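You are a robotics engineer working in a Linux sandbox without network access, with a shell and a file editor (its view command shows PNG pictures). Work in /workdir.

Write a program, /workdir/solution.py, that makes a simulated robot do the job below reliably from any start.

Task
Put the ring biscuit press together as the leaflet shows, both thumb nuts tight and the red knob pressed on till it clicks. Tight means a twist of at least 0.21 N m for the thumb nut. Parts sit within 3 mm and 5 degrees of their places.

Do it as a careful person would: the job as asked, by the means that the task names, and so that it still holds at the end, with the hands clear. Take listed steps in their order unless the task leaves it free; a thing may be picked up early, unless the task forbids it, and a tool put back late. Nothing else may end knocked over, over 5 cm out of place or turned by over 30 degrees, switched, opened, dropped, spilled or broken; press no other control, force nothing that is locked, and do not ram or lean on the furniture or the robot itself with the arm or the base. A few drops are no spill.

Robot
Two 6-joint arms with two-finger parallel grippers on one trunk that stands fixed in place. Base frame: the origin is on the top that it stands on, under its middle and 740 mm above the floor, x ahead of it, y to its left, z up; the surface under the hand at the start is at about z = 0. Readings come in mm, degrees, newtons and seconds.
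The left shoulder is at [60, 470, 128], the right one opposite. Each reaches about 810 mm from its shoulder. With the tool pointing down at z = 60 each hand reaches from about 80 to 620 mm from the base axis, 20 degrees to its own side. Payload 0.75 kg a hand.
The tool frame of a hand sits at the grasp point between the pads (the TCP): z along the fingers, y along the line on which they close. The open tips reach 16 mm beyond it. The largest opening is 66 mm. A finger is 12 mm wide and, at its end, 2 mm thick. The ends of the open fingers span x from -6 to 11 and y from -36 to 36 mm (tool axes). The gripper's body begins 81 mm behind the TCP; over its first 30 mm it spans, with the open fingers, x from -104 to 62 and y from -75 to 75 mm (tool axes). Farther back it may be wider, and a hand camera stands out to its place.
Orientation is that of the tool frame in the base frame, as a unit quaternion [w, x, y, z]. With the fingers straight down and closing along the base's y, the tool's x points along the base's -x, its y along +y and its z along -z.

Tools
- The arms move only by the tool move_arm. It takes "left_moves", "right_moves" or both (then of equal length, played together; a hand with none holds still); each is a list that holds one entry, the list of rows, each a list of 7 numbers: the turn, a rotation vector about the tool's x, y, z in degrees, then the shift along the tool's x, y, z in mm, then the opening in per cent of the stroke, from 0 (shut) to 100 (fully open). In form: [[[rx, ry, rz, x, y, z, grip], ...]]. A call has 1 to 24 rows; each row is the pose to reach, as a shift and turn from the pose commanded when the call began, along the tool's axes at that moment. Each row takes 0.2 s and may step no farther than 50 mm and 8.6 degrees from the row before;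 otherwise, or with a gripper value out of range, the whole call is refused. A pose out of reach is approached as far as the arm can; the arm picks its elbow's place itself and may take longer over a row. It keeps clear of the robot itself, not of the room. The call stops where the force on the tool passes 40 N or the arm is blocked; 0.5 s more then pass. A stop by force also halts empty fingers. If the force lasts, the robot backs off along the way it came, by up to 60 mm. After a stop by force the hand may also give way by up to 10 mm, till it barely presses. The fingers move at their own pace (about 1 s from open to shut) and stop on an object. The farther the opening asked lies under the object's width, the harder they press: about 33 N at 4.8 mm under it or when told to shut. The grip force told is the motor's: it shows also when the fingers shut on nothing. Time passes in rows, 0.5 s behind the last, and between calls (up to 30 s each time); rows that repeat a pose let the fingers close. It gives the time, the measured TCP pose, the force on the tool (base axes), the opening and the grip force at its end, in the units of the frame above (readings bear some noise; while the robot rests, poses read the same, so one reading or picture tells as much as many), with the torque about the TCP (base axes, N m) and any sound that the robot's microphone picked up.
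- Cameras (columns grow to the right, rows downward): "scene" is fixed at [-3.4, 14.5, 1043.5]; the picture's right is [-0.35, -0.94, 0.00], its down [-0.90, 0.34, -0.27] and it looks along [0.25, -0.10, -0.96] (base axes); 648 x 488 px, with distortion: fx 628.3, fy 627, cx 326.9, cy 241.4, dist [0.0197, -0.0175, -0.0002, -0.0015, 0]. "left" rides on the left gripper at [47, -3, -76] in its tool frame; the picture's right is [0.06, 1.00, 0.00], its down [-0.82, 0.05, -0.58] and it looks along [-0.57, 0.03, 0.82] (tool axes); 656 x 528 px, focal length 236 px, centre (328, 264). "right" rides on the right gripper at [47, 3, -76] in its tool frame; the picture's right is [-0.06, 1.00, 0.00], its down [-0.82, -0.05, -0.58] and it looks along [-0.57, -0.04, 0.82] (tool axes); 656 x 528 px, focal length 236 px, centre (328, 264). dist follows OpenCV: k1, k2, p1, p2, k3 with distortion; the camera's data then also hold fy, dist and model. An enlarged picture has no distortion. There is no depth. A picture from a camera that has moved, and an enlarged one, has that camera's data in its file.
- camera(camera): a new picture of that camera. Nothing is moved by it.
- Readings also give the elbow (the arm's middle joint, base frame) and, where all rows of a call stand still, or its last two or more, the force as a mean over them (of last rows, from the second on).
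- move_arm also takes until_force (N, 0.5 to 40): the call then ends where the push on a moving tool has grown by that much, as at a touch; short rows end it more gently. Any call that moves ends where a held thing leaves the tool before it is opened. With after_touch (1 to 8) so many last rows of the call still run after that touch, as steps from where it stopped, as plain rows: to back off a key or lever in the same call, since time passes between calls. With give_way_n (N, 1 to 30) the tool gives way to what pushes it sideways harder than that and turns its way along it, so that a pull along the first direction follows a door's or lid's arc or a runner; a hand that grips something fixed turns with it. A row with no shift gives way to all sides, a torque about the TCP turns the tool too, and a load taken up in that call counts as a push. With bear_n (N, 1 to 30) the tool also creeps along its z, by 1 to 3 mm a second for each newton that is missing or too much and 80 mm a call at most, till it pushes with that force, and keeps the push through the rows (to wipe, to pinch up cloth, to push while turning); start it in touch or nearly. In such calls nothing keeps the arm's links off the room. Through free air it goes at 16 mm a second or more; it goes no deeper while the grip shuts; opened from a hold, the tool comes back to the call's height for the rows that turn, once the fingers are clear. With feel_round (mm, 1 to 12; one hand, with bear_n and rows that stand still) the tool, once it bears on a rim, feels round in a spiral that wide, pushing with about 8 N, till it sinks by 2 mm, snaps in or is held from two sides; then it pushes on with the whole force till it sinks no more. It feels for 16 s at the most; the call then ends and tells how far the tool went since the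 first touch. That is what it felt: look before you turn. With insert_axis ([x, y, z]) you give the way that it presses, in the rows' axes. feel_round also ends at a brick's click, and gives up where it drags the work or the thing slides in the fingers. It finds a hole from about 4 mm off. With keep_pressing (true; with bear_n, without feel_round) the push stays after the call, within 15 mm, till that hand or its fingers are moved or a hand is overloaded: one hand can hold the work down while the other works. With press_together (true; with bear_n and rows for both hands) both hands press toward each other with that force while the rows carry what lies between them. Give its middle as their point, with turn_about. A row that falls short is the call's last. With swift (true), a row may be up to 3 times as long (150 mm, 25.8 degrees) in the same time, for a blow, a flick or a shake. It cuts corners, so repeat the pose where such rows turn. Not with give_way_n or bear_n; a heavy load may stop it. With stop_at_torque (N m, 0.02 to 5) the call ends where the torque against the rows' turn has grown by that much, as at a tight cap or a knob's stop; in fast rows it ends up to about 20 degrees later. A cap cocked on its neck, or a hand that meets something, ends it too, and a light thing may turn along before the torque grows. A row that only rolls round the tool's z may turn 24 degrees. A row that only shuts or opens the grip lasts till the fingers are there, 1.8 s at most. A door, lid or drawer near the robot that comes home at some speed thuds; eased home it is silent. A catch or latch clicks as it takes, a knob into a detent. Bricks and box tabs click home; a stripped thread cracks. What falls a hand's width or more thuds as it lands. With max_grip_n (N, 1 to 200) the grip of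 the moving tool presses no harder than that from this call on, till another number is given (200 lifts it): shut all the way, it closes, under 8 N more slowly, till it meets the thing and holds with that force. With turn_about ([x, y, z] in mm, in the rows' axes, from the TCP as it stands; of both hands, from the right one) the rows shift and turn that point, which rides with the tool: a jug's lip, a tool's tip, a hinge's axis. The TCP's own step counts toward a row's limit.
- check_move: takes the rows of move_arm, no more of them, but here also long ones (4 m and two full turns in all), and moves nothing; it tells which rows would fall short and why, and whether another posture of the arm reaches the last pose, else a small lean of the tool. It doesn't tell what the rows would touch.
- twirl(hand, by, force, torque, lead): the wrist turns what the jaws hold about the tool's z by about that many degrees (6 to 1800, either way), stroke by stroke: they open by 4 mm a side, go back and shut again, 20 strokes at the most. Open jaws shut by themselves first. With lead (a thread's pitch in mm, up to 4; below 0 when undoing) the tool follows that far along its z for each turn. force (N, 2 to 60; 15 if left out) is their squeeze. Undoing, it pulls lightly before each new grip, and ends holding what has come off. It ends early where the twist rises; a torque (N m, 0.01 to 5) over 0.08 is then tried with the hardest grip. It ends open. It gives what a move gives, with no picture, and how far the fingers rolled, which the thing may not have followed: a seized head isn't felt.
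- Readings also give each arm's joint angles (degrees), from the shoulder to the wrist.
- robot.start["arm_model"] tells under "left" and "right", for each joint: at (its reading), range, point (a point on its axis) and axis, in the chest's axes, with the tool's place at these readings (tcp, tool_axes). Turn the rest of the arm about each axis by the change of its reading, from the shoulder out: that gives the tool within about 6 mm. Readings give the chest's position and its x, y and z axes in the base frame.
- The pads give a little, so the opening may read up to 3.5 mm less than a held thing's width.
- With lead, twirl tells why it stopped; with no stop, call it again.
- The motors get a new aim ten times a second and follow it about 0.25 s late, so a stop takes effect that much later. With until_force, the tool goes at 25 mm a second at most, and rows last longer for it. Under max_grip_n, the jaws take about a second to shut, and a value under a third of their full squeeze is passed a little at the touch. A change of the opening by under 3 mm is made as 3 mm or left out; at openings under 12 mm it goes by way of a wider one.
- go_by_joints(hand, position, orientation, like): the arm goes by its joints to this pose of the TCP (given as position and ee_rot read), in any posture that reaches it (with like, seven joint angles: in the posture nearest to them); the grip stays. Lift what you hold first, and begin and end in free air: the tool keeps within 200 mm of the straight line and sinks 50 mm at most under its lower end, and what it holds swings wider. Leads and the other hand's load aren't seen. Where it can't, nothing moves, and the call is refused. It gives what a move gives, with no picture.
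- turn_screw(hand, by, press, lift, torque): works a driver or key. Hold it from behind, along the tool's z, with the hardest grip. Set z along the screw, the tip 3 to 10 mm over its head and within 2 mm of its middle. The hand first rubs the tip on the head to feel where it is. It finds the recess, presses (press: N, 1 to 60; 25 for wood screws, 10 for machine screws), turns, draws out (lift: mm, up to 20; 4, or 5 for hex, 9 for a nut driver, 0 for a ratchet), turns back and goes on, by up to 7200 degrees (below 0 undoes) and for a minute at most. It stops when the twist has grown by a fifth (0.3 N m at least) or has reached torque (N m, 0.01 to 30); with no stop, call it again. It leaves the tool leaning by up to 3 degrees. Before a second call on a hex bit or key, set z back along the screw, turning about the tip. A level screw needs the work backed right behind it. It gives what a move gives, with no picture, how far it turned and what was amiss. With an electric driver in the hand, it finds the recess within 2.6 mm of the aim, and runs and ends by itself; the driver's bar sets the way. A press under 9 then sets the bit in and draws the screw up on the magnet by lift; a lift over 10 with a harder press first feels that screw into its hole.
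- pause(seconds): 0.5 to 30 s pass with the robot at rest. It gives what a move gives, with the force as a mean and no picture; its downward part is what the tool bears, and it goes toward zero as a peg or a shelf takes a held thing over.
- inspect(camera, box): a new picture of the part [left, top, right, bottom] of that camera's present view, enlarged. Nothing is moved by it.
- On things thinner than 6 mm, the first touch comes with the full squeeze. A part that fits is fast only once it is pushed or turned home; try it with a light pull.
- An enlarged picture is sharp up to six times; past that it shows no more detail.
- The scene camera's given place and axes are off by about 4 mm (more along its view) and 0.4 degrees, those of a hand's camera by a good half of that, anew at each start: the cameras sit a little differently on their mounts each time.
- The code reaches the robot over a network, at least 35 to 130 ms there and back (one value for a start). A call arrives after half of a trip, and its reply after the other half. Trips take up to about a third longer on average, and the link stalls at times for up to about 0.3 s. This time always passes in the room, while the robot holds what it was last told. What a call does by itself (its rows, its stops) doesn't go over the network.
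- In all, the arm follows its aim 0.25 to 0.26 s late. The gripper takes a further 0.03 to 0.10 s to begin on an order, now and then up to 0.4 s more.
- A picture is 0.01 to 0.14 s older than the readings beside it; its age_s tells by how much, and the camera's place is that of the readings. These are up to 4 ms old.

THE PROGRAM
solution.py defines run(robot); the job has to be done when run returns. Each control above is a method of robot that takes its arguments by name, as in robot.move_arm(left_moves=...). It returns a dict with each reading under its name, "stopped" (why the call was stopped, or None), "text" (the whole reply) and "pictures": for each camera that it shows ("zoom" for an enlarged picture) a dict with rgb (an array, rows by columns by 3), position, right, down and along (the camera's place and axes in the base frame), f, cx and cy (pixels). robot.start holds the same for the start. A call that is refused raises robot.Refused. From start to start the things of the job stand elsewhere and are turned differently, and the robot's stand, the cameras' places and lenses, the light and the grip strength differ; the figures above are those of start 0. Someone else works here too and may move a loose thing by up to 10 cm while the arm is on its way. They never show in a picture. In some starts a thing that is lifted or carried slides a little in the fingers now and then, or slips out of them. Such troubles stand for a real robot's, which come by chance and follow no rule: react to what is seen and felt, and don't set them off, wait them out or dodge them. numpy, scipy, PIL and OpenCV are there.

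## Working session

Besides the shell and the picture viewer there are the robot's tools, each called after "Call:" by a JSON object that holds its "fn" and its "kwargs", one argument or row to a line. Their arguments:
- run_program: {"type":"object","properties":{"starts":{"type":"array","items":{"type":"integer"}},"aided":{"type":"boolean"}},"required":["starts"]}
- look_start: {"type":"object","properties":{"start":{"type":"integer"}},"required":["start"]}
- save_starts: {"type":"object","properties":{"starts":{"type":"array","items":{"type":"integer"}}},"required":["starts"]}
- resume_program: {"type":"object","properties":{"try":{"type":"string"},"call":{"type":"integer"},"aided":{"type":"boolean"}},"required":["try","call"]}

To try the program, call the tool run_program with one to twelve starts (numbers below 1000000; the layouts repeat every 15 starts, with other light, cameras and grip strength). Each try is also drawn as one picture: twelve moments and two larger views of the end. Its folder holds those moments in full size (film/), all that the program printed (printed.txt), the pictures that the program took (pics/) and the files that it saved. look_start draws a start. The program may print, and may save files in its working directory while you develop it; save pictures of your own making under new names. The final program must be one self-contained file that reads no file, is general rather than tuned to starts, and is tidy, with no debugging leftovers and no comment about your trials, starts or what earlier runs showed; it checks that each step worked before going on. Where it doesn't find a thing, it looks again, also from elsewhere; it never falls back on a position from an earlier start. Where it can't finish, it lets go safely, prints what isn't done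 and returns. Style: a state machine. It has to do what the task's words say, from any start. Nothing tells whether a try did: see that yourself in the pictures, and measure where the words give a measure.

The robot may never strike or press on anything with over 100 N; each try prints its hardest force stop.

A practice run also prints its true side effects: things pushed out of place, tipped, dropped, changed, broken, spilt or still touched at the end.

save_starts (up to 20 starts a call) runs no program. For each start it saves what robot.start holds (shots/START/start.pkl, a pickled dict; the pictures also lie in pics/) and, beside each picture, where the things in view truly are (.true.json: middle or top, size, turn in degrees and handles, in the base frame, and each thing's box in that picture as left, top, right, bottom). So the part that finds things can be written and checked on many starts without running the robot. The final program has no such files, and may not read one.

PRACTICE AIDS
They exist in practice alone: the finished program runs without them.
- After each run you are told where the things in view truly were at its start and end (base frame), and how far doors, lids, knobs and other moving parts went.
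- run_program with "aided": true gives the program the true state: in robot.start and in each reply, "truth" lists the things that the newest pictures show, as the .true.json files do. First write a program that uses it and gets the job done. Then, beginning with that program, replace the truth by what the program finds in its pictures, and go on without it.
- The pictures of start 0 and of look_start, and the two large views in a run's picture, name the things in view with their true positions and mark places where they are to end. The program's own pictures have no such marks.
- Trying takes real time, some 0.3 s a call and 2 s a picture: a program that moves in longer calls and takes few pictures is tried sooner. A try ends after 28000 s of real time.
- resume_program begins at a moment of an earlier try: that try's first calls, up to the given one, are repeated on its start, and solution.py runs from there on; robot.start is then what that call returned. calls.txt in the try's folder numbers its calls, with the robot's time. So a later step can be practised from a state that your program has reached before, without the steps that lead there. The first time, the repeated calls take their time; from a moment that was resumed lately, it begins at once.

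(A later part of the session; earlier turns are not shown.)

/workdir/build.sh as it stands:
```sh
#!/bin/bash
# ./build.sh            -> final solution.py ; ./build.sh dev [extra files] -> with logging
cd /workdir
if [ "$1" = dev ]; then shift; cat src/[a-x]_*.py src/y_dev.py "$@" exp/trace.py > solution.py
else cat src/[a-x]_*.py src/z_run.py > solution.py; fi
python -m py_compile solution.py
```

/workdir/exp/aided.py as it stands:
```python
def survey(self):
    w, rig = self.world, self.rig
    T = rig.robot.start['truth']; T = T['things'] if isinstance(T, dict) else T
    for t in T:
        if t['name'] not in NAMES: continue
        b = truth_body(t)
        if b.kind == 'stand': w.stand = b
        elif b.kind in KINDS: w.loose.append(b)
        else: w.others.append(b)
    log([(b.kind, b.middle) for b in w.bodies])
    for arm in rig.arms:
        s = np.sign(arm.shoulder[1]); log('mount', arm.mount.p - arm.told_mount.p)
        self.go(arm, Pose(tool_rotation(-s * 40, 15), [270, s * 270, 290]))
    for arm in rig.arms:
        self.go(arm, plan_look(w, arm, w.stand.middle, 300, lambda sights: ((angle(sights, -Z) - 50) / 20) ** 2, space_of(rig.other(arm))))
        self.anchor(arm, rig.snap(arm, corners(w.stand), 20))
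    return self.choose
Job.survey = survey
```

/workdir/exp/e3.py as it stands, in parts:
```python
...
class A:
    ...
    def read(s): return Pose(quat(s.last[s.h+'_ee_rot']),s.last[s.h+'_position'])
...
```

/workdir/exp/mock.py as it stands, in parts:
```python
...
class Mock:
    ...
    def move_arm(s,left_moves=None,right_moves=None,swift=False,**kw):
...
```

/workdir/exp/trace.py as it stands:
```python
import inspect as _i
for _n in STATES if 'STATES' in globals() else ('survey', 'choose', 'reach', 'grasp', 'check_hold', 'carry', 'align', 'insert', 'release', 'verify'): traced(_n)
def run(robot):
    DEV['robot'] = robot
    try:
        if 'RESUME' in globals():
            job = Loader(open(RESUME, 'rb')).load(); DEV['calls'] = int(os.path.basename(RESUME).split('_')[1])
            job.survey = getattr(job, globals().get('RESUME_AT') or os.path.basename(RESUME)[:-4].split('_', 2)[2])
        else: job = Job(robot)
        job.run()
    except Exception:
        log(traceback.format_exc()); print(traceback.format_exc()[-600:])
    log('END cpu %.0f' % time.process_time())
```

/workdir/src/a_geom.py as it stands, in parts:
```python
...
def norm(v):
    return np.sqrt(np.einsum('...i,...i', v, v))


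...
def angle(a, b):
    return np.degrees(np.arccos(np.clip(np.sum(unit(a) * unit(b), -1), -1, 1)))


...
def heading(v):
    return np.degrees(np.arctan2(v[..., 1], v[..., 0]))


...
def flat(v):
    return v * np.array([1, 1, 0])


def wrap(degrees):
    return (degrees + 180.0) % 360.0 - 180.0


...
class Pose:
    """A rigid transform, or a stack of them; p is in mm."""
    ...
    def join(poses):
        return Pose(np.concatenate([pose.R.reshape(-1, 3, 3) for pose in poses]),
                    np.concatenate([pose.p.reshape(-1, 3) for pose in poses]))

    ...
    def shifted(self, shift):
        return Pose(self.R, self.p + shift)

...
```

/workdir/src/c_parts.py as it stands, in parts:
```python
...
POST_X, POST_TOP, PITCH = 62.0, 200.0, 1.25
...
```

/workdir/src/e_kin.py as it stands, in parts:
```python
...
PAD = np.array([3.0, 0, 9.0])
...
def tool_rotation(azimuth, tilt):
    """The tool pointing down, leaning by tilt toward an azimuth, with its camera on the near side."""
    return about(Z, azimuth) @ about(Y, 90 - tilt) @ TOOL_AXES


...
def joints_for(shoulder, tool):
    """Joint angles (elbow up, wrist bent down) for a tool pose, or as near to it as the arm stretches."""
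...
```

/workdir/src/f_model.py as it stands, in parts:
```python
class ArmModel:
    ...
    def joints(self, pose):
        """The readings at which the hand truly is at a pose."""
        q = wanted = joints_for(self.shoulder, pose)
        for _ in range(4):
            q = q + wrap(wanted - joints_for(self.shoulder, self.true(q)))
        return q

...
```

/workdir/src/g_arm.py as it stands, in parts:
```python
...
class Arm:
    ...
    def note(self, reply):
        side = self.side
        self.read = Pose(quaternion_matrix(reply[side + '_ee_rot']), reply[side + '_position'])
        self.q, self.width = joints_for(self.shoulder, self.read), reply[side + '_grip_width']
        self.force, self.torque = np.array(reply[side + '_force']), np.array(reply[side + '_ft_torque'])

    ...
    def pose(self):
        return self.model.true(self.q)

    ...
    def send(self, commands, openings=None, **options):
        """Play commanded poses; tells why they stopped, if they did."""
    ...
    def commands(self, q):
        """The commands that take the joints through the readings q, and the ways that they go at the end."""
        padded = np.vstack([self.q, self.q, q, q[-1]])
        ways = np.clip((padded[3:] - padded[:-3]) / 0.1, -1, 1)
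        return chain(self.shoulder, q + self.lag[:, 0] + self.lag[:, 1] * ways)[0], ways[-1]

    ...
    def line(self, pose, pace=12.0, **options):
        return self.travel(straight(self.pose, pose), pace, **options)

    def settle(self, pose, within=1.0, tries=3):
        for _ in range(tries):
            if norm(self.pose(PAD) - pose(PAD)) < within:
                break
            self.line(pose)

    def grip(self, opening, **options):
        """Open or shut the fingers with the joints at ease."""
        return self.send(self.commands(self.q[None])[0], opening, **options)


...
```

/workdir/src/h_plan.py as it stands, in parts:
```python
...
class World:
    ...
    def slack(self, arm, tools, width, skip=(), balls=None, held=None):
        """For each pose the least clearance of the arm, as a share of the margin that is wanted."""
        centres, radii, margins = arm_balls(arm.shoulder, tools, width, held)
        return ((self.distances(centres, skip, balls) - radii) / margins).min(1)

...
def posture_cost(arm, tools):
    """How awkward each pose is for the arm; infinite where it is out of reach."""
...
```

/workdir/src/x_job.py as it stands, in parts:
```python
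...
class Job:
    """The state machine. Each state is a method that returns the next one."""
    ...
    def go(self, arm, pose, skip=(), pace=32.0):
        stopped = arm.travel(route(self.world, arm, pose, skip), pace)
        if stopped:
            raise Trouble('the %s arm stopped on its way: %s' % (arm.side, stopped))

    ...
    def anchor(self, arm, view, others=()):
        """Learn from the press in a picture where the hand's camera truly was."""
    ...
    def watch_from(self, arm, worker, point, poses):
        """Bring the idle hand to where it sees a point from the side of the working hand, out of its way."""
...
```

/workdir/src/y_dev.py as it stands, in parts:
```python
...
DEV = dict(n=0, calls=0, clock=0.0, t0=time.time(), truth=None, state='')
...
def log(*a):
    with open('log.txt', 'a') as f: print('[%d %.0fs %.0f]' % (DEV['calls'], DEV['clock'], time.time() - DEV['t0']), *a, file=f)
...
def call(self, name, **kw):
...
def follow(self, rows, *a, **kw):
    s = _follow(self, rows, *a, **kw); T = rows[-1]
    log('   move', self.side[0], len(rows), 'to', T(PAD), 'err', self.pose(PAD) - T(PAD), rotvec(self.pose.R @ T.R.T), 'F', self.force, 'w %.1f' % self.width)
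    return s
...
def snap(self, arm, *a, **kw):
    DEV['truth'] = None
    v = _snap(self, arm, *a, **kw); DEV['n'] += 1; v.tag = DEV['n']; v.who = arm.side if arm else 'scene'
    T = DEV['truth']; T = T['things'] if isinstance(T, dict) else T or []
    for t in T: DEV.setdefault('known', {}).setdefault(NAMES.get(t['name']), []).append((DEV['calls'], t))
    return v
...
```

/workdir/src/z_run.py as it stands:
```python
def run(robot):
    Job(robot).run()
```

```bash
cd /workdir; cat > exp/t2.py <<'E'
RESUME='/workdir/runs/012_start7/ck_317_choose.pkl'; RESUME_AT='test'
def tr(self,arm,pt,what='nut'):
    v=self.rig.snap(arm,pt[None],35); T=DEV['truth']; T=T['things'] if isinstance(T,dict) else T or []
    cv2.imwrite('w%03d.jpg'%v.tag,v.rgb[:,:,::-1])
    log('  TRUTH',[{k:x for k,x in t.items() if k not in('box','size','name')} for t in T if what in t['name'] and norm(flat(np.array(t['centre'])-pt))<30])
def plan_turning(world, arms, point, skip, leans=(0,5,10,15,20,26,33)):
    best=None
    az=-np.arange(0,720,7.5)
    for arm in arms:
        for lean in leans:
            R=tool_rotation(az,lean); tools=Pose(R,point-R@PAD)
            q=joints_for(arm.shoulder,tools); c=posture_cost(arm,tools)
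            ok=(c<4)&(world.slack(arm,tools,40,skip)>1)
            link=ok[1:]&ok[:-1]&(np.abs(np.diff(q,axis=0)).max(1)<15)
            run=0
            for i,l in enumerate(link):
                run=run+1 if l else 0
                if run>=8 and run<=32:
                    cost=c[i+1-run:i+2].mean()+lean/15+40/run
                    if best is None or cost<best[0]: best=(cost,arm,lean,az[i+1-run],run*7.5)
    return best
def test(self):
    w,rig=self.world,self.rig
    for a in rig.arms: a.note(rig.robot.start)
    for side,mode in ((-1,'own'),(1,'twirl')):
        nut=w.placed[('nut',side)]; base=w.stand.pose((side*POST_X,0,189))
        cost,arm,lean,a0,arc=plan_turning(w,rig.arms,base+12.5*Z,[nut],(10,15) if mode=='own' else (0,))
        log('PLAN',side,cost,arm.side,lean,a0,arc)
        def tool(az,drop):
            R=tool_rotation(az,lean); return Pose(R,base+np.multiply.outer(12.5-drop,Z)-R@PAD)
        other=rig.other(arm); arm.opening=40
        if mode=='twirl': a0=a0-arc/2
        self.watch_from(other,arm,base,[tool(a,0.) for a in np.linspace(a0,a0-arc,5)]+[tool(a0,-40.)])
        self.go(arm,tool(a0,-40.))
        self.anchor(arm,rig.snap(arm))
        arm.line(tool(a0,0.)); arm.settle(tool(a0,0.),tries=1)
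        tr(self,other,base)
        if mode=='own':
            turned=0
            for k in range(14):
                d0=min(turned/360*PITCH,7); d1=min((turned+arc)/360*PITCH,7)
                n=int(arc/(8 if k<2 else 20))+1; n=min(n,20) if k>=2 else n
                kw={} if k<2 else dict(swift=True)
                arm.grip(0,max_grip_n=10)
                log('  shut w %.1f'%arm.width,arm.force,arm.torque)
                s=arm.follow(tool(np.linspace(a0,a0-arc,n+1)[1:],np.linspace(d0,d1,n+1)[1:]),free=False,**kw)
                log('  stroke',k,s,'w %.1f'%arm.width,'F',arm.force,'T',arm.torque)
                turned+=arc
                arm.grip(38); n=int(arc/20)+1
                arm.follow(tool(np.linspace(a0-arc,a0,n+1)[1:],np.full(n,d1)),swift=True)
                tr(self,other,base)
                if turned>2600: break
            arm.grip(40,max_grip_n=200)
        else:
            for k in range(5):
                r=rig.call('twirl',hand=arm.side,by=720,lead=1.25,torque=0.25); log('TWIRL',r['text'],[k for k in r if 'left' not in k and 'right' not in k])
                arm.sent=arm.read; arm.opening=arm.width
                tr(self,other,base)
                if r['stopped']: break
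        arm.line(arm.pose.shifted(Z*50))
Job.test=test
E
./build.sh dev exp/aided.py exp/t2.py
```

```text
(no output)
```

Call:
{"fn": "resume_program", "kwargs": {
  "try": "012_start7",
  "call": 317,
  "aided": true
}}

```text
start 7: the program ran to its end; ended at 730 s after 75 calls; force stops 0; side effects: press nut is still touched; picture: runs/014_start7/film.png
truly, at the start (base frame, mm): press stand middle [313.0, 26.0, 100.0], turned -89.0 degrees; catch dish middle [247.0, -160.0, 17.0], turned -90.0 degrees; wide yoke middle [207.0, 344.0, 13.0], turned -60.0 degrees; die cup middle [247.0, -240.0, 20.0], turned -90.0 degrees; ring die middle [112.0, -151.0, 15.0], turned -178.0 degrees; dough barrel middle [408.0, -226.0, 52.0], turned -72.0 degrees; plunger middle [272.0, -338.0, 72.0], turned -147.0 degrees; spacer sleeve middle [387.0, 348.0, 51.0], turned -91.0 degrees; spacer sleeve middle [386.0, 288.0, 51.0], turned -91.0 degrees; narrow bridge middle [305.0, 283.0, 14.0], turned -92.0 degrees; thumb nut middle [221.0, 177.0, 16.0], turned 132.0 degrees; thumb nut middle [301.0, 173.0, 16.0], turned -21.0 degrees; palm knob middle [325.0, -193.0, 24.0], turned 64.0 degrees; draining board middle [307.0, -230.0, 8.0], turned -90.0 degrees; press leaflet middle [581.0, 15.0, 133.0], turned -90.0 degrees; peg board middle [310.0, 275.0, 14.0], turned -91.0 degrees
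truly, at the end (base frame, mm): press stand middle [313.0, 26.0, 100.0], turned -89.0 degrees; catch dish middle [312.0, 26.0, 28.0], turned -58.0 degrees; wide yoke middle [313.0, 25.0, 80.0], turned 92.0 degrees; die cup middle [313.0, 25.0, 83.0], turned -88.0 degrees; dough barrel middle [313.0, 26.0, 124.0], turned -11.0 degrees; plunger middle [313.0, 26.0, 169.0], turned -161.0 degrees; spacer sleeve middle [315.0, -37.0, 128.0], turned -58.0 degrees; spacer sleeve middle [311.0, 87.0, 127.0], turned -137.0 degrees; narrow bridge middle [313.0, 26.0, 176.0], turned -89.0 degrees; thumb nut middle [314.0, -36.0, 197.0], turned -37.0 degrees; thumb nut middle [311.0, 88.0, 190.0], turned -60.0 degrees; palm knob middle [325.0, -193.0, 24.0], turned 64.0 degrees; draining board middle [307.0, -230.0, 8.0], turned -90.0 degrees; press leaflet middle [581.0, 15.0, 133.0], turned -90.0 degrees; peg board middle [308.0, 274.0, 14.0], turned -91.0 degrees
```

```bash
cd /workdir; cut -c1-420 runs/014_start7/log.txt | sed -E 's/ +/ /g'
```

```text
[317 0s 736] PLAN -1 2.1431998845968834 left 10 -255.0 240.0
[319 550s 747] move l 32 to [311.92 87.99 241.5 ] err [-1.74 1.04 2.28] [-0.36 -0.27 0.06] F [ 4. -6.5 3.6] w 40.3
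[320 550s 751] fit f001__stand ['left'] score 0.69 n 320 shift [0.41 0.38 0.18] turn [-0.08 0.2 0.12] sd [0.17 0.32 0.75 0.18 0.09 0.2 ]
[321 554s 755] move l 6 to [311.92 87.99 201.5 ] err [ 0.56 -1.47 6.21] [-0.81 -0.61 -0.2 ] F [ 5.1 -8.8 3.6] w 40.3
[322 555s 756] move l 1 to [311.92 87.99 201.5 ] err [ 1.21 -0.35 4.61] [-0.62 -0.21 0.15] F [-1.8 2.6 -0.9] w 40.3
[323 555s 758] TRUTH [{'centre': [311.0, 88.0, 197.0], 'yaw': -41.0, 'tilt': 0, 'foot_top_z': [189.0, 205.0]}]
[324 556s 761] shut w 27.5 [ 0.7 -6.3 0.4] [ 0.02 0.05 -0.01]
[326 564s 787] move l 31 to [311.92 87.99 200.67] err [-0.53 -0.03 1.76] [-0.8 -0.22 -0.18] F [-1.8 -0.6 0.1] w 26.8
[326 564s 787] stroke 0 None w 26.8 F [-1.8 -0.6 0.1] T [-0.12 -0.15 0.05]
[328 569s 792] move l 13 to [311.92 87.99 200.67] err [-0.25 2.26 2.7 ] [ 0.05 0.18 -0.47] F [-4.3 6.9 -3.7] w 37.8
[329 569s 793] TRUTH [{'centre': [311.0, 88.0, 197.0], 'yaw': 92.0, 'tilt': 0, 'foot_top_z': [189.0, 205.0]}]
[330 570s 795] shut w 28.9 [ 2.2 -4.5 2. ] [0.11 0.04 0.02]
[332 578s 820] move l 31 to [311.92 87.99 199.83] err [-1.29 -1.27 1.8 ] [-0.49 0.05 0.3 ] F [-4. 2. -0.7] w 26.8
[332 578s 820] stroke 1 None w 26.8 F [-4. 2. -0.7] T [-0.19 -0.15 0.08]
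[334 583s 826] move l 13 to [311.92 87.99 199.83] err [-0.71 0.68 -0.67] [ 0.19 -0.09 0.18] F [-4. 7.6 -2.8] w 37.8
[335 583s 827] TRUTH [{'centre': [311.0, 88.0, 196.0], 'yaw': -148.0, 'tilt': 0, 'foot_top_z': [188.0, 204.0]}]
[336 584s 828] shut w 28.9 [-0.5 0.1 -0.7] [0.05 0.01 0. ]
[337 587s 840] move l 13 to [311.92 87.99 199. ] err [-0.74 -0.54 -0.37] [-0.18 0.42 -0. ] F [-5.4 4.6 -0.7] w 26.8
[337 587s 840] stroke 2 None w 26.8 F [-5.4 4.6 -0.7] T [-0.17 -0.12 0.07]
[339 592s 848] move l 13 to [311.92 87.99 199. ] err [ 0.86 -0.37 -0.92] [-0. 0.05 0.1 ] F [-4.4 7.6 -3.8] w 37.8
[340 592s 849] TRUTH [{'centre': [311.0, 88.0, 195.0], 'yaw': -28.0, 'tilt': 0, 'foot_top_z': [187.0, 203.0]}]
[341 593s 851] shut w 27.0 [-0.8 -1.5 0.9] [0.02 0.08 0.04]
[342 596s 862] move l 13 to [311.92 87.99 198.17] err [ 0.45 1. -0.65] [ 0.11 -0.2 0.34] F [-2.1 5. 0.1] w 26.8
[342 596s 862] stroke 3 None w 26.8 F [-2.1 5. 0.1] T [-0.13 -0.19 0.06]
[344 601s 867] move l 13 to [311.92 87.99 198.17] err [-0.03 0.44 -0.09] [-0. 0.05 0.11] F [-5. 7.4 -4.1] w 37.8
[345 601s 868] TRUTH [{'centre': [311.0, 88.0, 194.0], 'yaw': 92.0, 'tilt': 0, 'foot_top_z': [186.0, 202.0]}]
[346 602s 869] shut w 28.9 [ 1.1 -2.9 0.8] [ 0.06 0.01 -0.02]
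[347 606s 879] move l 13 to [311.92 87.99 197.33] err [-0.28 -0.06 -0.11] [-0.25 0.01 -0.01] F [-4.5 4.9 0.2] w 26.8
[347 606s 879] stroke 4 None w 26.8 F [-4.5 4.9 0.2] T [-0.11 -0.15 0.07]
[349 610s 884] move l 13 to [311.92 87.99 197.33] err [-1.14 -0.94 0.95] [ 0.08 0. -0.16] F [-2.3 2.5 -1.3] w 37.8
[350 610s 885] TRUTH [{'centre': [311.0, 88.0, 193.0], 'yaw': -148.0, 'tilt': 0, 'foot_top_z': [185.0, 201.0]}]
[351 612s 888] shut w 26.8 [ 0.2 0. -0.2] [0.05 0.03 0. ]
[352 615s 903] move l 13 to [311.92 87.99 196.5 ] err [0.34 0.81 2.22] [-0.45 -0.05 0.31] F [-3.9 4.2 -0.2] w 26.8
[352 615s 903] stroke 5 None w 26.8 F [-3.9 4.2 -0.2] T [-0.08 -0.15 0.08]
[354 620s 910] move l 13 to [311.92 87.99 196.5 ] err [0.48 0.74 0.48] [-0. 0.04 0.27] F [-4.5 7.7 -3. ] w 37.8
[355 620s 912] TRUTH [{'centre': [311.0, 88.0, 192.0], 'yaw': -28.0, 'tilt': 0, 'foot_top_z': [184.0, 200.0]}]
[356 621s 915] shut w 26.8 [ 2.1 -6. 7.2] [0.12 0.22 0.06]
[357 625s 929] move l 13 to [311.92 87.99 195.67] err [-0.35 -0.03 -1.14] [-0.67 -0.16 0.18] F [-2.4 3.1 -0.4] w 26.8
[357 625s 929] stroke 6 None w 26.8 F [-2.4 3.1 -0.4] T [-0.18 -0.17 0.04]
[359 630s 937] move l 13 to [311.92 87.99 195.67] err [ 0.26 -0.4 -0.98] [-0.17 0.05 -0.14] F [-5. 6.9 -3.1] w 37.8
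[360 630s 939] TRUTH [{'centre': [311.0, 88.0, 192.0], 'yaw': 92.0, 'tilt': 0, 'foot_top_z': [184.0, 200.0]}]
[361 631s 943] shut w 26.9 [ 0.4 -2.6 1.7] [0.01 0.17 0.05]
[362 635s 960] move l 13 to [311.92 87.99 194.83] err [ 0.22 0.49 -1.41] [0.11 0.05 0.12] F [-3.8 5.7 0.2] w 26.8
[362 635s 960] stroke 7 None w 26.8 F [-3.8 5.7 0.2] T [-0.19 -0.14 0.09]
[364 639s 967] move l 13 to [311.92 87.99 194.83] err [ 0.2 -0.15 0.64] [ 0.11 -0.18 0.09] F [-4.7 7.4 -3.5] w 37.8
[365 639s 969] TRUTH [{'centre': [311.0, 88.0, 191.0], 'yaw': -148.0, 'tilt': 0, 'foot_top_z': [183.0, 199.0]}]
[366 640s 972] shut w 26.8 [ 1.2 -3.6 0.6] [-0.05 0.15 0.04]
[367 644s 987] move l 13 to [311.92 87.99 194.5 ] err [ 0.13 0.65 -1.28] [-0.18 -0.06 0.51] F [-2.7 3.9 0.3] w 26.8
[367 644s 987] stroke 8 None w 26.8 F [-2.7 3.9 0.3] T [-0.03 -0.11 0.1 ]
[369 649s 995] move l 13 to [311.92 87.99 194.5 ] err [-0.16 -0.28 -0.02] [-0.11 0.15 -0.29] F [-4.4 7.6 -4. ] w 37.8
[370 649s 997] TRUTH [{'centre': [311.0, 88.0, 190.0], 'yaw': -28.0, 'tilt': 0, 'foot_top_z': [182.0, 198.0]}]
[371 650s 1000] shut w 26.8 [-2. -0.2 0. ] [-0.09 0.07 0.05]
[372 654s 1012] move l 13 to [311.92 87.99 194.5 ] err [ 2.14 2.34 -0.38] [ 0.42 -0.16 1.09] F [-4.7 6. -0.1] w 26.8
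[372 654s 1012] stroke 9 None w 26.8 F [-4.7 6. -0.1] T [-0.06 -0.14 0.14]
[374 658s 1019] move l 13 to [311.92 87.99 194.5 ] err [-0.63 -0.43 0.07] [ 0.18 -0.07 -0.06] F [-4.3 7.8 -3.3] w 37.7
[375 658s 1020] TRUTH [{'centre': [311.0, 88.0, 190.0], 'yaw': -58.0, 'tilt': 0, 'foot_top_z': [182.0, 198.0]}]
[376 659s 1021] shut w 28.8 [ 0.2 -1.4 0.1] [0.07 0.05 0.05]
[377 663s 1036] move l 13 to [311.92 87.99 194.5 ] err [ 1.72 1.94 -0.68] [-0.13 0.08 0.39] F [-3.8 5.4 0.2] w 26.8
[377 663s 1036] stroke 10 None w 26.8 F [-3.8 5.4 0.2] T [-0.12 -0.19 0.1 ]
[379 668s 1042] move l 13 to [311.92 87.99 194.5 ] err [-0.11 1.72 -0.63] [-0.07 -0.04 0.11] F [-4.5 6.8 -3.7] w 37.8
[380 668s 1044] TRUTH [{'centre': [311.0, 88.0, 190.0], 'yaw': -61.0, 'tilt': 0, 'foot_top_z': [182.0, 198.0]}]
[382 672s 1047] move l 7 to [312.02 89.62 244.38] err [ 0.66 -0.09 0.11] [-0.1 -0.39 0.02] F [-5.3 7.7 -5.2] w 40.8
[382 672s 1047] PLAN 1 1.6557257074606908 right 0 -135.0 240.0
[384 683s 1060] move l 43 to [393.64 99.18 277.31] err [ 3.44 1.71 -3.63] [ 0.2 0.55 -0.04] F [ 8.4 -4.2 2.2] w 40.8
[385 688s 1070] move r 20 to [314.08 -35.99 241.5 ] err [ 5.32 -0.17 3.97] [ 1.15 -0.11 -0.08] F [-5.5 -8.5 -5.4] w 39.6
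[386 688s 1073] fit f014__stand ['right'] score 0.66 n 451 shift [ 0.33 -0.21 0.44] turn [-0.35 0.42 -0.08] sd [0.19 0.29 0.58 0.16 0.12 0.18]
[387 692s 1076] move r 6 to [314.08 -35.99 201.5 ] err [ 0.71 1.37 -4.98] [-0.34 -0.1 0.14] F [6.6 9.8 4.3] w 39.6
[388 693s 1077] move r 1 to [314.08 -35.99 201.5 ] err [ 1.6 -0.41 -0.69] [-0.19 0.08 -0.2 ] F [ 0. -0.7 -2.5] w 39.6
[389 693s 1079] TRUTH [{'centre': [314.0, -36.0, 197.0], 'yaw': 166.0, 'tilt': 0, 'foot_top_z': [189.0, 205.0]}]
[390 728s 1156] STOPPED the arm has no room for the strokes
[390 728s 1156] TWIRL clock: 728.0
left_position: [396.6, 105.7, 285.0]
left_ee_rot: [0.227, 0.765, 0.452, -0.399]
left_force: [0.5, 0.1, -0.7]
left_ft_torque: [-0.02, -0.01, -0.04]
left_grip_width: 40.8
left_grasp_force: 0.0
left_joint angles: [28.1, 23.4, 0.0, 62.6, 54.8, 93.7, -86.8]
left_elbow: [213.1, 388.1, 379.9]
right_position: [313.0, -34.0, 198.8]
right_ee_rot: [-0.02, 0.847, 0.531, 0.009]
right_force: [2.7, 6.2, 3.3]
right_ft_torque: [-0.14, -0.04, 0.07]
right_grip_width: 25.0
right_grasp_force: 13.1
right_joint angles: [59.2, 29.5, 0.0, 53.1, 1.6, 95.4, 175.2]
right_elbow: [162.0, -298.9, 360.1]
chest position: [-0.1, 0.0, 128.0]
chest axes: [[1.0, 0.0, 0.0], [0.0, 1.0, 0.0], [0.0, 0.0, 1.0]]
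fingers rolled: 203.0
strokes: 5
stopped: the arm has no room for the strokes ['stopped', 'text', 'clock', 'chest position', 'chest axes', 'fingers rolled', 'strokes', 'truth', 'pictures']
[391 728s 1159] TRUTH [{'centre': [314.0, -36.0, 197.0], 'yaw': -35.0, 'tilt': 0, 'foot_top_z': [189.0, 205.0]}]
[392 730s 1164] move r 7 to [316.44 -32.73 238.73] err [ -0.84 -2.01 -35.8 ] [ 0.27 0.44 -0.16] F [-2.1 -1.7 0.1] w 26.8
[392 730s 1164] END cpu 9
```

```bash
cd /workdir; cat > solution.py <<'E'
import time, os
def run(robot):
    t=time.time(); print('begin', t%10000, os.cpu_count(), os.getpid())
    for k in range(6):
        robot.move_arm(left_moves=[[[0,0,0,0,0,-(i+1)*1.0*(-1)**k,100] for i in range(20)]])
    print('end', time.time()%10000, time.time()-t)
E
```

```text
(no output)
```

Call:
{"fn": "run_program", "kwargs": {
  "starts": [7,10,2,14,0,1]
}}

```text
start 7: the program ran to its end; ended at 28 s after 6 calls; force stops 0; side effects: none; picture: runs/015_start7/film.png
truly, at the start (base frame, mm): press stand middle [313.0, 26.0, 100.0], turned -89.0 degrees; catch dish middle [247.0, -160.0, 17.0], turned -90.0 degrees; wide yoke middle [207.0, 344.0, 13.0], turned -60.0 degrees; die cup middle [247.0, -240.0, 20.0], turned -90.0 degrees; ring die middle [112.0, -151.0, 15.0], turned -178.0 degrees; dough barrel middle [408.0, -226.0, 52.0], turned -72.0 degrees; plunger middle [272.0, -338.0, 72.0], turned -147.0 degrees; spacer sleeve middle [387.0, 348.0, 51.0], turned -91.0 degrees; spacer sleeve middle [386.0, 288.0, 51.0], turned -91.0 degrees; narrow bridge middle [305.0, 283.0, 14.0], turned -92.0 degrees; thumb nut middle [221.0, 177.0, 16.0], turned 132.0 degrees; thumb nut middle [301.0, 173.0, 16.0], turned -21.0 degrees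; palm knob middle [325.0, -193.0, 24.0], turned 64.0 degrees; draining board middle [307.0, -230.0, 8.0], turned -90.0 degrees; press leaflet middle [581.0, 15.0, 133.0], turned -90.0 degrees; peg board middle [310.0, 275.0, 14.0], turned -91.0 degrees
truly, at the end (base frame, mm): press stand middle [313.0, 26.0, 100.0], turned -89.0 degrees; catch dish middle [247.0, -160.0, 17.0], turned -90.0 degrees; wide yoke middle [207.0, 344.0, 13.0], turned -60.0 degrees; die cup middle [247.0, -240.0, 20.0], turned -90.0 degrees; ring die middle [112.0, -151.0, 15.0], turned -178.0 degrees; dough barrel middle [408.0, -226.0, 52.0], turned -72.0 degrees; plunger middle [272.0, -338.0, 72.0], turned -147.0 degrees; spacer sleeve middle [387.0, 348.0, 51.0], turned -91.0 degrees; spacer sleeve middle [386.0, 288.0, 51.0], turned -91.0 degrees; narrow bridge middle [305.0, 283.0, 14.0], turned -92.0 degrees; thumb nut middle [221.0, 177.0, 16.0], turned 132.0 degrees; thumb nut middle [301.0, 173.0, 16.0], turned -21.0 degrees; palm knob middle [325.0, -193.0, 24.0], turned 64.0 degrees; draining board middle [307.0, -230.0, 8.0], turned -90.0 degrees; press leaflet middle [581.0, 15.0, 133.0], turned -90.0 degrees; peg board middle [310.0, 275.0, 14.0], turned -91.0 degrees
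begin 5433.582005262375 2 3504
end 5454.976382732391 21.39438009262085

start 10: the program ran to its end; ended at 28 s after 6 calls; force stops 0; side effects: none; picture: runs/015_start10/film.png
truly, at the start (base frame, mm): press stand middle [317.0, 51.0, 100.0], turned -91.0 degrees; catch dish middle [243.0, -109.0, 17.0], turned -91.0 degrees; wide yoke middle [213.0, 355.0, 13.0], turned -93.0 degrees; die cup middle [241.0, -189.0, 20.0], turned -91.0 degrees; ring die middle [238.0, -298.0, 21.0], turned 179.0 degrees; dough barrel middle [323.0, -131.0, 52.0], turned 139.0 degrees; plunger middle [507.0, -201.0, 12.0], turned 80.0 degrees; spacer sleeve middle [359.0, 406.0, 51.0], turned -93.0 degrees; spacer sleeve middle [355.0, 346.0, 51.0], turned -93.0 degrees; narrow bridge middle [290.0, 350.0, 14.0], turned -93.0 degrees; thumb nut middle [271.0, 238.0, 16.0], turned -41.0 degrees; thumb nut middle [398.0, 226.0, 14.0], turned -91.0 degrees; palm knob middle [429.0, -63.0, 16.0], turned -25.0 degrees; draining board middle [301.0, -181.0, 8.0], turned -91.0 degrees; press leaflet middle [579.0, 84.0, 133.0], turned -89.0 degrees; peg board middle [280.0, 336.0, 14.0], turned -93.0 degrees
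truly, at the end (base frame, mm): press stand middle [317.0, 51.0, 100.0], turned -91.0 degrees; catch dish middle [243.0, -109.0, 17.0], turned -91.0 degrees; wide yoke middle [213.0, 355.0, 13.0], turned -93.0 degrees; die cup middle [241.0, -189.0, 20.0], turned -91.0 degrees; ring die middle [238.0, -298.0, 21.0], turned 179.0 degrees; dough barrel middle [323.0, -131.0, 52.0], turned 139.0 degrees; plunger middle [507.0, -201.0, 12.0], turned 80.0 degrees; spacer sleeve middle [359.0, 406.0, 51.0], turned -93.0 degrees; spacer sleeve middle [355.0, 346.0, 51.0], turned -93.0 degrees; narrow bridge middle [290.0, 350.0, 14.0], turned -93.0 degrees; thumb nut middle [271.0, 238.0, 16.0], turned -41.0 degrees; thumb nut middle [398.0, 226.0, 14.0], turned -91.0 degrees; palm knob middle [429.0, -63.0, 16.0], turned -25.0 degrees; draining board middle [301.0, -181.0, 8.0], turned -91.0 degrees; press leaflet middle [579.0, 84.0, 133.0], turned -89.0 degrees; peg board middle [280.0, 336.0, 14.0], turned -93.0 degrees
begin 5433.728602647781 2 3511
end 5457.904442548752 24.175843000411987

start 2: the program ran to its end; ended at 28 s after 6 calls; force stops 0; side effects: none; picture: runs/015_start2/film.png
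truly, at the start (base frame, mm): press stand middle [310.0, -1.0, 100.0], turned -42.0 degrees; catch dish middle [64.0, -160.0, 9.0], turned 71.0 degrees; wide yoke middle [180.0, 209.0, 13.0], turned 92.0 degrees; die cup middle [197.0, -240.0, 20.0], turned -90.0 degrees; ring die middle [197.0, -310.0, 23.0], turned -90.0 degrees; dough barrel middle [353.0, -146.0, 52.0], turned 155.0 degrees; plunger middle [293.0, -246.0, 72.0], turned -61.0 degrees; spacer sleeve middle [332.0, 345.0, 51.0], turned -90.0 degrees; spacer sleeve middle [332.0, 285.0, 51.0], turned -90.0 degrees; narrow bridge middle [267.0, 285.0, 14.0], turned -90.0 degrees; thumb nut middle [275.0, 167.0, 16.0], turned 23.0 degrees; thumb nut middle [362.0, 170.0, 16.0], turned -30.0 degrees; palm knob middle [432.0, -234.0, 16.0], turned 93.0 degrees; press leaflet middle [527.0, 20.0, 133.0], turned -90.0 degrees; peg board middle [257.0, 270.0, 14.0], turned -90.0 degrees; draining board middle [257.0, -230.0, 8.0], turned -90.0 degrees
truly, at the end (base frame, mm): press stand middle [310.0, -1.0, 100.0], turned -42.0 degrees; catch dish middle [64.0, -160.0, 9.0], turned 71.0 degrees; wide yoke middle [180.0, 209.0, 13.0], turned 92.0 degrees; die cup middle [197.0, -240.0, 20.0], turned -90.0 degrees; ring die middle [197.0, -310.0, 23.0], turned -90.0 degrees; dough barrel middle [353.0, -146.0, 52.0], turned 155.0 degrees; plunger middle [293.0, -246.0, 72.0], turned -61.0 degrees; spacer sleeve middle [332.0, 345.0, 51.0], turned -90.0 degrees; spacer sleeve middle [332.0, 285.0, 51.0], turned -90.0 degrees; narrow bridge middle [267.0, 285.0, 14.0], turned -90.0 degrees; thumb nut middle [275.0, 167.0, 16.0], turned 23.0 degrees; thumb nut middle [362.0, 170.0, 16.0], turned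 -30.0 degrees; palm knob middle [432.0, -234.0, 16.0], turned 93.0 degrees; press leaflet middle [527.0, 20.0, 133.0], turned -90.0 degrees; peg board middle [257.0, 270.0, 14.0], turned -90.0 degrees; draining board middle [257.0, -230.0, 8.0], turned -90.0 degrees
begin 5433.6114139556885 2 3501
end 5454.859249353409 21.247837781906128

start 14: the program ran to its end; ended at 28 s after 6 calls; force stops 0; side effects: none; picture: runs/015_start14/film.png
truly, at the start (base frame, mm): press stand middle [307.0, 20.0, 100.0], turned -90.0 degrees; catch dish middle [247.0, -160.0, 17.0], turned -90.0 degrees; wide yoke middle [224.0, 318.0, 13.0], turned 93.0 degrees; die cup middle [247.0, -240.0, 20.0], turned -90.0 degrees; ring die middle [244.0, -367.0, 15.0], turned -158.0 degrees; dough barrel middle [361.0, -123.0, 52.0], turned -44.0 degrees; plunger middle [408.0, -326.0, 72.0], turned 51.0 degrees; spacer sleeve middle [372.0, 327.0, 51.0], turned -95.0 degrees; spacer sleeve middle [368.0, 267.0, 51.0], turned -95.0 degrees; narrow bridge middle [303.0, 272.0, 14.0], turned -95.0 degrees; thumb nut middle [378.0, 206.0, 16.0], turned 103.0 degrees; thumb nut middle [430.0, 152.0, 8.0], turned 141.0 degrees; palm knob middle [456.0, -230.0, 21.0], turned 37.0 degrees; draining board middle [307.0, -230.0, 8.0], turned -90.0 degrees; press leaflet middle [577.0, 20.0, 133.0], turned -90.0 degrees; peg board middle [292.0, 258.0, 14.0], turned -95.0 degrees
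truly, at the end (base frame, mm): press stand middle [307.0, 20.0, 100.0], turned -90.0 degrees; catch dish middle [247.0, -160.0, 17.0], turned -90.0 degrees; wide yoke middle [224.0, 318.0, 13.0], turned 93.0 degrees; die cup middle [247.0, -240.0, 20.0], turned -90.0 degrees; ring die middle [244.0, -367.0, 15.0], turned -158.0 degrees; dough barrel middle [361.0, -123.0, 52.0], turned -44.0 degrees; plunger middle [408.0, -326.0, 72.0], turned 51.0 degrees; spacer sleeve middle [372.0, 327.0, 51.0], turned -95.0 degrees; spacer sleeve middle [368.0, 267.0, 51.0], turned -95.0 degrees; narrow bridge middle [303.0, 272.0, 14.0], turned -95.0 degrees; thumb nut middle [378.0, 206.0, 16.0], turned 103.0 degrees; thumb nut middle [430.0, 152.0, 8.0], turned 141.0 degrees; palm knob middle [456.0, -230.0, 21.0], turned 37.0 degrees; draining board middle [307.0, -230.0, 8.0], turned -90.0 degrees; press leaflet middle [577.0, 20.0, 133.0], turned -90.0 degrees; peg board middle [292.0, 258.0, 14.0], turned -95.0 degrees
begin 5462.91587471962 2 3527
end 5485.283591508865 22.36771869659424

start 0: the program ran to its end; ended at 27 s after 6 calls; force stops 0; side effects: none; picture: runs/015_start0/film.png
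truly, at the start (base frame, mm): press stand middle [353.0, -17.0, 100.0], turned -3.0 degrees; catch dish middle [232.0, -221.0, 17.0], turned -88.0 degrees; wide yoke middle [213.0, 261.0, 13.0], turned -80.0 degrees; die cup middle [235.0, -301.0, 20.0], turned -88.0 degrees; ring die middle [238.0, -371.0, 23.0], turned -88.0 degrees; dough barrel middle [403.0, -260.0, 52.0], turned 73.0 degrees; plunger middle [371.0, -97.0, 23.0], turned -6.0 degrees; spacer sleeve middle [364.0, 267.0, 51.0], turned -89.0 degrees; spacer sleeve middle [365.0, 207.0, 51.0], turned -89.0 degrees; narrow bridge middle [300.0, 206.0, 14.0], turned -89.0 degrees; thumb nut middle [431.0, 219.0, 8.0], turned -6.0 degrees; thumb nut middle [395.0, 108.0, 16.0], turned 163.0 degrees; palm knob middle [391.0, -370.0, 24.0], turned -174.0 degrees; draining board middle [295.0, -288.0, 8.0], turned -88.0 degrees; press leaflet middle [577.0, -30.0, 133.0], turned -90.0 degrees; peg board middle [290.0, 191.0, 14.0], turned -89.0 degrees
truly, at the end (base frame, mm): press stand middle [353.0, -17.0, 100.0], turned -3.0 degrees; catch dish middle [232.0, -221.0, 17.0], turned -88.0 degrees; wide yoke middle [213.0, 261.0, 13.0], turned -80.0 degrees; die cup middle [235.0, -301.0, 20.0], turned -88.0 degrees; ring die middle [238.0, -371.0, 23.0], turned -88.0 degrees; dough barrel middle [403.0, -260.0, 52.0], turned 73.0 degrees; plunger middle [371.0, -97.0, 23.0], turned -6.0 degrees; spacer sleeve middle [364.0, 267.0, 51.0], turned -89.0 degrees; spacer sleeve middle [365.0, 207.0, 51.0], turned -89.0 degrees; narrow bridge middle [300.0, 206.0, 14.0], turned -89.0 degrees; thumb nut middle [431.0, 219.0, 8.0], turned -6.0 degrees; thumb nut middle [395.0, 108.0, 16.0], turned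 163.0 degrees; palm knob middle [391.0, -370.0, 24.0], turned -174.0 degrees; draining board middle [295.0, -288.0, 8.0], turned -88.0 degrees; peg board middle [290.0, 191.0, 14.0], turned -89.0 degrees; press leaflet middle [577.0, -30.0, 133.0], turned -90.0 degrees
begin 5433.620200634003 2 3508
end 5458.164123058319 24.543925046920776

start 1: the program ran to its end; ended at 28 s after 6 calls; force stops 0; side effects: none; picture: runs/015_start1/film.png
truly, at the start (base frame, mm): press stand middle [257.0, -44.0, 100.0], turned -89.0 degrees; catch dish middle [161.0, -202.0, 17.0], turned 75.0 degrees; wide yoke middle [135.0, 232.0, 11.0], turned 104.0 degrees; die cup middle [188.0, -290.0, 20.0], turned -87.0 degrees; ring die middle [191.0, -360.0, 23.0], turned -87.0 degrees; dough barrel middle [345.0, -284.0, 52.0], turned -178.0 degrees; plunger middle [420.0, -185.0, 49.0], turned 88.0 degrees; spacer sleeve middle [332.0, 295.0, 51.0], turned -90.0 degrees; spacer sleeve middle [332.0, 235.0, 51.0], turned -90.0 degrees; narrow bridge middle [249.0, 224.0, 14.0], turned -88.0 degrees; thumb nut middle [381.0, 197.0, 8.0], turned -101.0 degrees; thumb nut middle [373.0, 96.0, 8.0], turned 105.0 degrees; palm knob middle [270.0, -358.0, 24.0], turned -132.0 degrees; draining board middle [247.0, -276.0, 8.0], turned -87.0 degrees; tea towel middle [270.0, -577.0, 22.0], its own corners [[292.0, -492.0, 1.0], [215.0, -600.0, 1.0], [223.0, -662.0, 15.0], [360.0, -521.0, 1.0]], 23% lying open; peg board middle [257.0, 220.0, 14.0], turned -90.0 degrees
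truly, at the end (base frame, mm): press stand middle [257.0, -44.0, 100.0], turned -89.0 degrees; catch dish middle [161.0, -202.0, 17.0], turned 75.0 degrees; wide yoke middle [135.0, 232.0, 11.0], turned 104.0 degrees; die cup middle [188.0, -290.0, 20.0], turned -87.0 degrees; ring die middle [191.0, -360.0, 23.0], turned -87.0 degrees; dough barrel middle [345.0, -284.0, 52.0], turned -178.0 degrees; plunger middle [420.0, -185.0, 49.0], turned 88.0 degrees; spacer sleeve middle [332.0, 295.0, 51.0], turned -90.0 degrees; spacer sleeve middle [332.0, 235.0, 51.0], turned -90.0 degrees; narrow bridge middle [249.0, 224.0, 14.0], turned -88.0 degrees; thumb nut middle [381.0, 197.0, 8.0], turned -101.0 degrees; thumb nut middle [373.0, 96.0, 8.0], turned 105.0 degrees; palm knob middle [270.0, -358.0, 24.0], turned -132.0 degrees; draining board middle [247.0, -276.0, 8.0], turned -87.0 degrees; tea towel middle [270.0, -577.0, 22.0], its own corners [[292.0, -492.0, 1.0], [215.0, -600.0, 1.0], [223.0, -662.0, 15.0], [360.0, -521.0, 1.0]], 23% lying open; peg board middle [257.0, 220.0, 14.0], turned -90.0 degrees
begin 5461.150764465332 2 3519
end 5485.1555190086365 24.004756450653076
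```

```bash
cd /workdir; tail -n 3 runs/015_*/printed.txt
```

```text
==> runs/015_start0/printed.txt <==
begin 5433.620200634003 2 3508
end 5458.164123058319 24.543925046920776

==> runs/015_start1/printed.txt <==
begin 5461.150764465332 2 3519
end 5485.1555190086365 24.004756450653076

==> runs/015_start10/printed.txt <==
begin 5433.728602647781 2 3511
end 5457.904442548752 24.175843000411987

==> runs/015_start14/printed.txt <==
begin 5462.91587471962 2 3527
end 5485.283591508865 22.36771869659424

==> runs/015_start2/printed.txt <==
begin 5433.6114139556885 2 3501
end 5454.859249353409 21.247837781906128

==> runs/015_start7/printed.txt <==
begin 5433.582005262375 2 3504
end 5454.976382732391 21.39438009262085
```

```bash
cd /workdir
python - <<'E'
s=open('/workdir/exp/t2.py').read()
i=s.index('def test(self)')
s=s[:i]+'''
def test(self):
    w,rig=self.world,self.rig
    for a in rig.arms: a.note(rig.robot.start)
    for side in (-1,1):
        nut=w.placed[('nut',side)]; base=w.stand.pose((side*POST_X,0,189))
        cost,arm,lean,a0,arc=plan_turning(w,rig.arms,base+12.5*Z,[nut],(0,) if side==-1 else (20,))
        log('PLAN',side,cost,arm.side,lean,a0,arc)
        def tool(az,drop):
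            R=tool_rotation(az,lean); return Pose(R,base+np.multiply.outer(12.5-drop,Z)-R@PAD)
        other=rig.other(arm); arm.opening=40
        self.watch_from(other,arm,base,[tool(a,0.) for a in np.linspace(a0,a0-arc,5)]+[tool(a0,-40.)])
        self.go(arm,tool(a0,-40.))
        self.anchor(arm,rig.snap(arm))
        arm.line(tool(a0,0.)); arm.settle(tool(a0,0.),tries=1)
        tr(self,other,base)
        turned=0
        def stroke(arc,**kw):
            d0=min(turned/360*PITCH,7); d1=min((turned+arc)/360*PITCH,7); n=int(np.ceil(arc/24.5))
            go=arm.commands(arm.model.joints(tool(np.linspace(a0,a0-arc,n+1)[1:],np.linspace(d0,d1,n+1)[1:])))[0]
            s=arm.send(Pose.join([arm.sent,go]),0,swift=True,**kw)
            log('  stroke',s,'w %.1f'%arm.width,'F',arm.force,'T',arm.torque)
            rest=arm.sent; back=arm.commands(arm.model.joints(tool(np.linspace(a0-arc,a0,n+1)[1:],np.full(n,d1))))[0]
            s=arm.send(Pose.join([rest,back]),37,swift=True)
            log('  back',s,'w %.1f'%arm.width,'err',arm.pose(PAD)-tool(a0,d1)(PAD))
        while turned<2100:
            a=min(arc,2100-turned); stroke(a,max_grip_n=200); turned+=a
        tr(self,other,base)
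        arm.grip(0); log('grasp',rig.text[rig.text.index(arm.side+'_grasp_force'):][:26])
        if side==-1:
            for a in np.arange(12,min(arc,230),12.):
                s=arm.follow(tool(np.array([a0-a+6,a0-a]),np.array([7.,7.])),free=False,hold=2)
                log('  at',a,s,'w %.1f'%arm.width,'T',arm.torque, 'q6 lag %.2f'%(joints_for(arm.shoulder,arm.sent)-arm.q)[5])
                if a%24==0: tr(self,other,base)
        else:
            for k,lim in enumerate((0.15,0.25,0.35,0.5)):
                n=int(arc/6.5)+1
                s=arm.follow(tool(np.linspace(a0,a0-arc,n+1)[1:],np.full(n,7.))[:23],free=False,stop_at_torque=lim)
                log('  lim',lim,s,'T',arm.torque,'turned',wrap(a0-heading(-arm.pose.R[:,0])),rig.text[-200:])
                r=rig.call('pause',seconds=0.6); log('  pause T',arm.torque)
                tr(self,other,base)
                arm.grip(38); arm.line(tool(a0,7.)); log('  free T',arm.torque); arm.grip(0)
        arm.grip(40); tr(self,other,base)
        arm.line(arm.pose.shifted(Z*50))
    return self.choose
Job.test=test
_verify=Job.verify
def verify(self):
    _verify(self); w,rig,arm=self.world,self.rig,self.arm
    top=w.stand.pose((0,0,254)); other=rig.other(arm)
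    tr(self,other,top,'knob')
    R=arm.pose.R; az=heading(arm.pose.axis); R=tool_rotation(az,max(angle(arm.pose.axis,-Z)-15,0))
    tip=np.array([3.8,0,16.5]); T=Pose(R,top-R@tip); arm.opening=0
    self.go(arm,T.shifted(Z*15))
    self.anchor(arm,rig.snap(arm))
    arm.line(T.shifted(Z*4))
    for d in np.arange(0,46,4.):
        s=arm.follow(Pose.join([T.shifted(-Z*(d-2)),T.shifted(-Z*d)]),free=False,hold=2)
        log('  press',d,s,'F',arm.force,'z',arm.pose(tip)[2],[l for l in rig.text.split('\\n') if not l.startswith(('left','right','chest','clock'))])
        if d%8==0: tr(self,other,top,'knob')
        if s or 'click' in rig.text: break
    arm.line(arm.pose.shifted(Z*40)); tr(self,other,top,'knob')
Job.verify=verify
'''
open('/workdir/exp/t2.py','w').write(s)
E
./build.sh dev exp/aided.py exp/t2.py
```

```text
(no output)
```

Call:
{"fn": "resume_program", "kwargs": {
  "try": "012_start7",
  "call": 317,
  "aided": true
}}

```text
start 7: the program ran to its end; ended at 789 s after 115 calls; force stops 0; side effects: press plunger is still touched; press nut is still touched; picture: runs/016_start7/film.png
truly, at the start (base frame, mm): press stand middle [313.0, 26.0, 100.0], turned -89.0 degrees; catch dish middle [247.0, -160.0, 17.0], turned -90.0 degrees; wide yoke middle [207.0, 344.0, 13.0], turned -60.0 degrees; die cup middle [247.0, -240.0, 20.0], turned -90.0 degrees; ring die middle [112.0, -151.0, 15.0], turned -178.0 degrees; dough barrel middle [408.0, -226.0, 52.0], turned -72.0 degrees; plunger middle [272.0, -338.0, 72.0], turned -147.0 degrees; spacer sleeve middle [387.0, 348.0, 51.0], turned -91.0 degrees; spacer sleeve middle [386.0, 288.0, 51.0], turned -91.0 degrees; narrow bridge middle [305.0, 283.0, 14.0], turned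 -92.0 degrees; thumb nut middle [221.0, 177.0, 16.0], turned 132.0 degrees; thumb nut middle [301.0, 173.0, 16.0], turned -21.0 degrees; palm knob middle [325.0, -193.0, 24.0], turned 64.0 degrees; draining board middle [307.0, -230.0, 8.0], turned -90.0 degrees; press leaflet middle [581.0, 15.0, 133.0], turned -90.0 degrees; peg board middle [310.0, 275.0, 14.0], turned -91.0 degrees
truly, at the end (base frame, mm): press stand middle [344.0, -1.0, 100.0], turned -106.0 degrees; catch dish middle [345.0, 0.0, 28.0], turned -76.0 degrees; wide yoke middle [344.0, -1.0, 80.0], turned 74.0 degrees; die cup middle [344.0, -2.0, 83.0], turned -105.0 degrees; dough barrel middle [343.0, -4.0, 125.0], turned -27.0 degrees; plunger middle [345.0, 0.0, 169.0], turned 178.0 degrees; spacer sleeve middle [326.0, -60.0, 127.0], turned -76.0 degrees; spacer sleeve middle [362.0, 59.0, 127.0], turned -155.0 degrees; narrow bridge middle [344.0, 0.0, 176.0], turned -107.0 degrees; thumb nut middle [327.0, -60.0, 190.0], turned 119.0 degrees; thumb nut middle [362.0, 59.0, 190.0], turned -88.0 degrees; palm knob middle [325.0, -193.0, 24.0], turned 64.0 degrees; draining board middle [307.0, -230.0, 8.0], turned -90.0 degrees; press leaflet middle [581.0, 15.0, 133.0], turned -90.0 degrees; peg board middle [308.0, 274.0, 14.0], turned -91.0 degrees
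Trouble: move_arm was refused: row 5 steps farther than a row can; nothing moved
```

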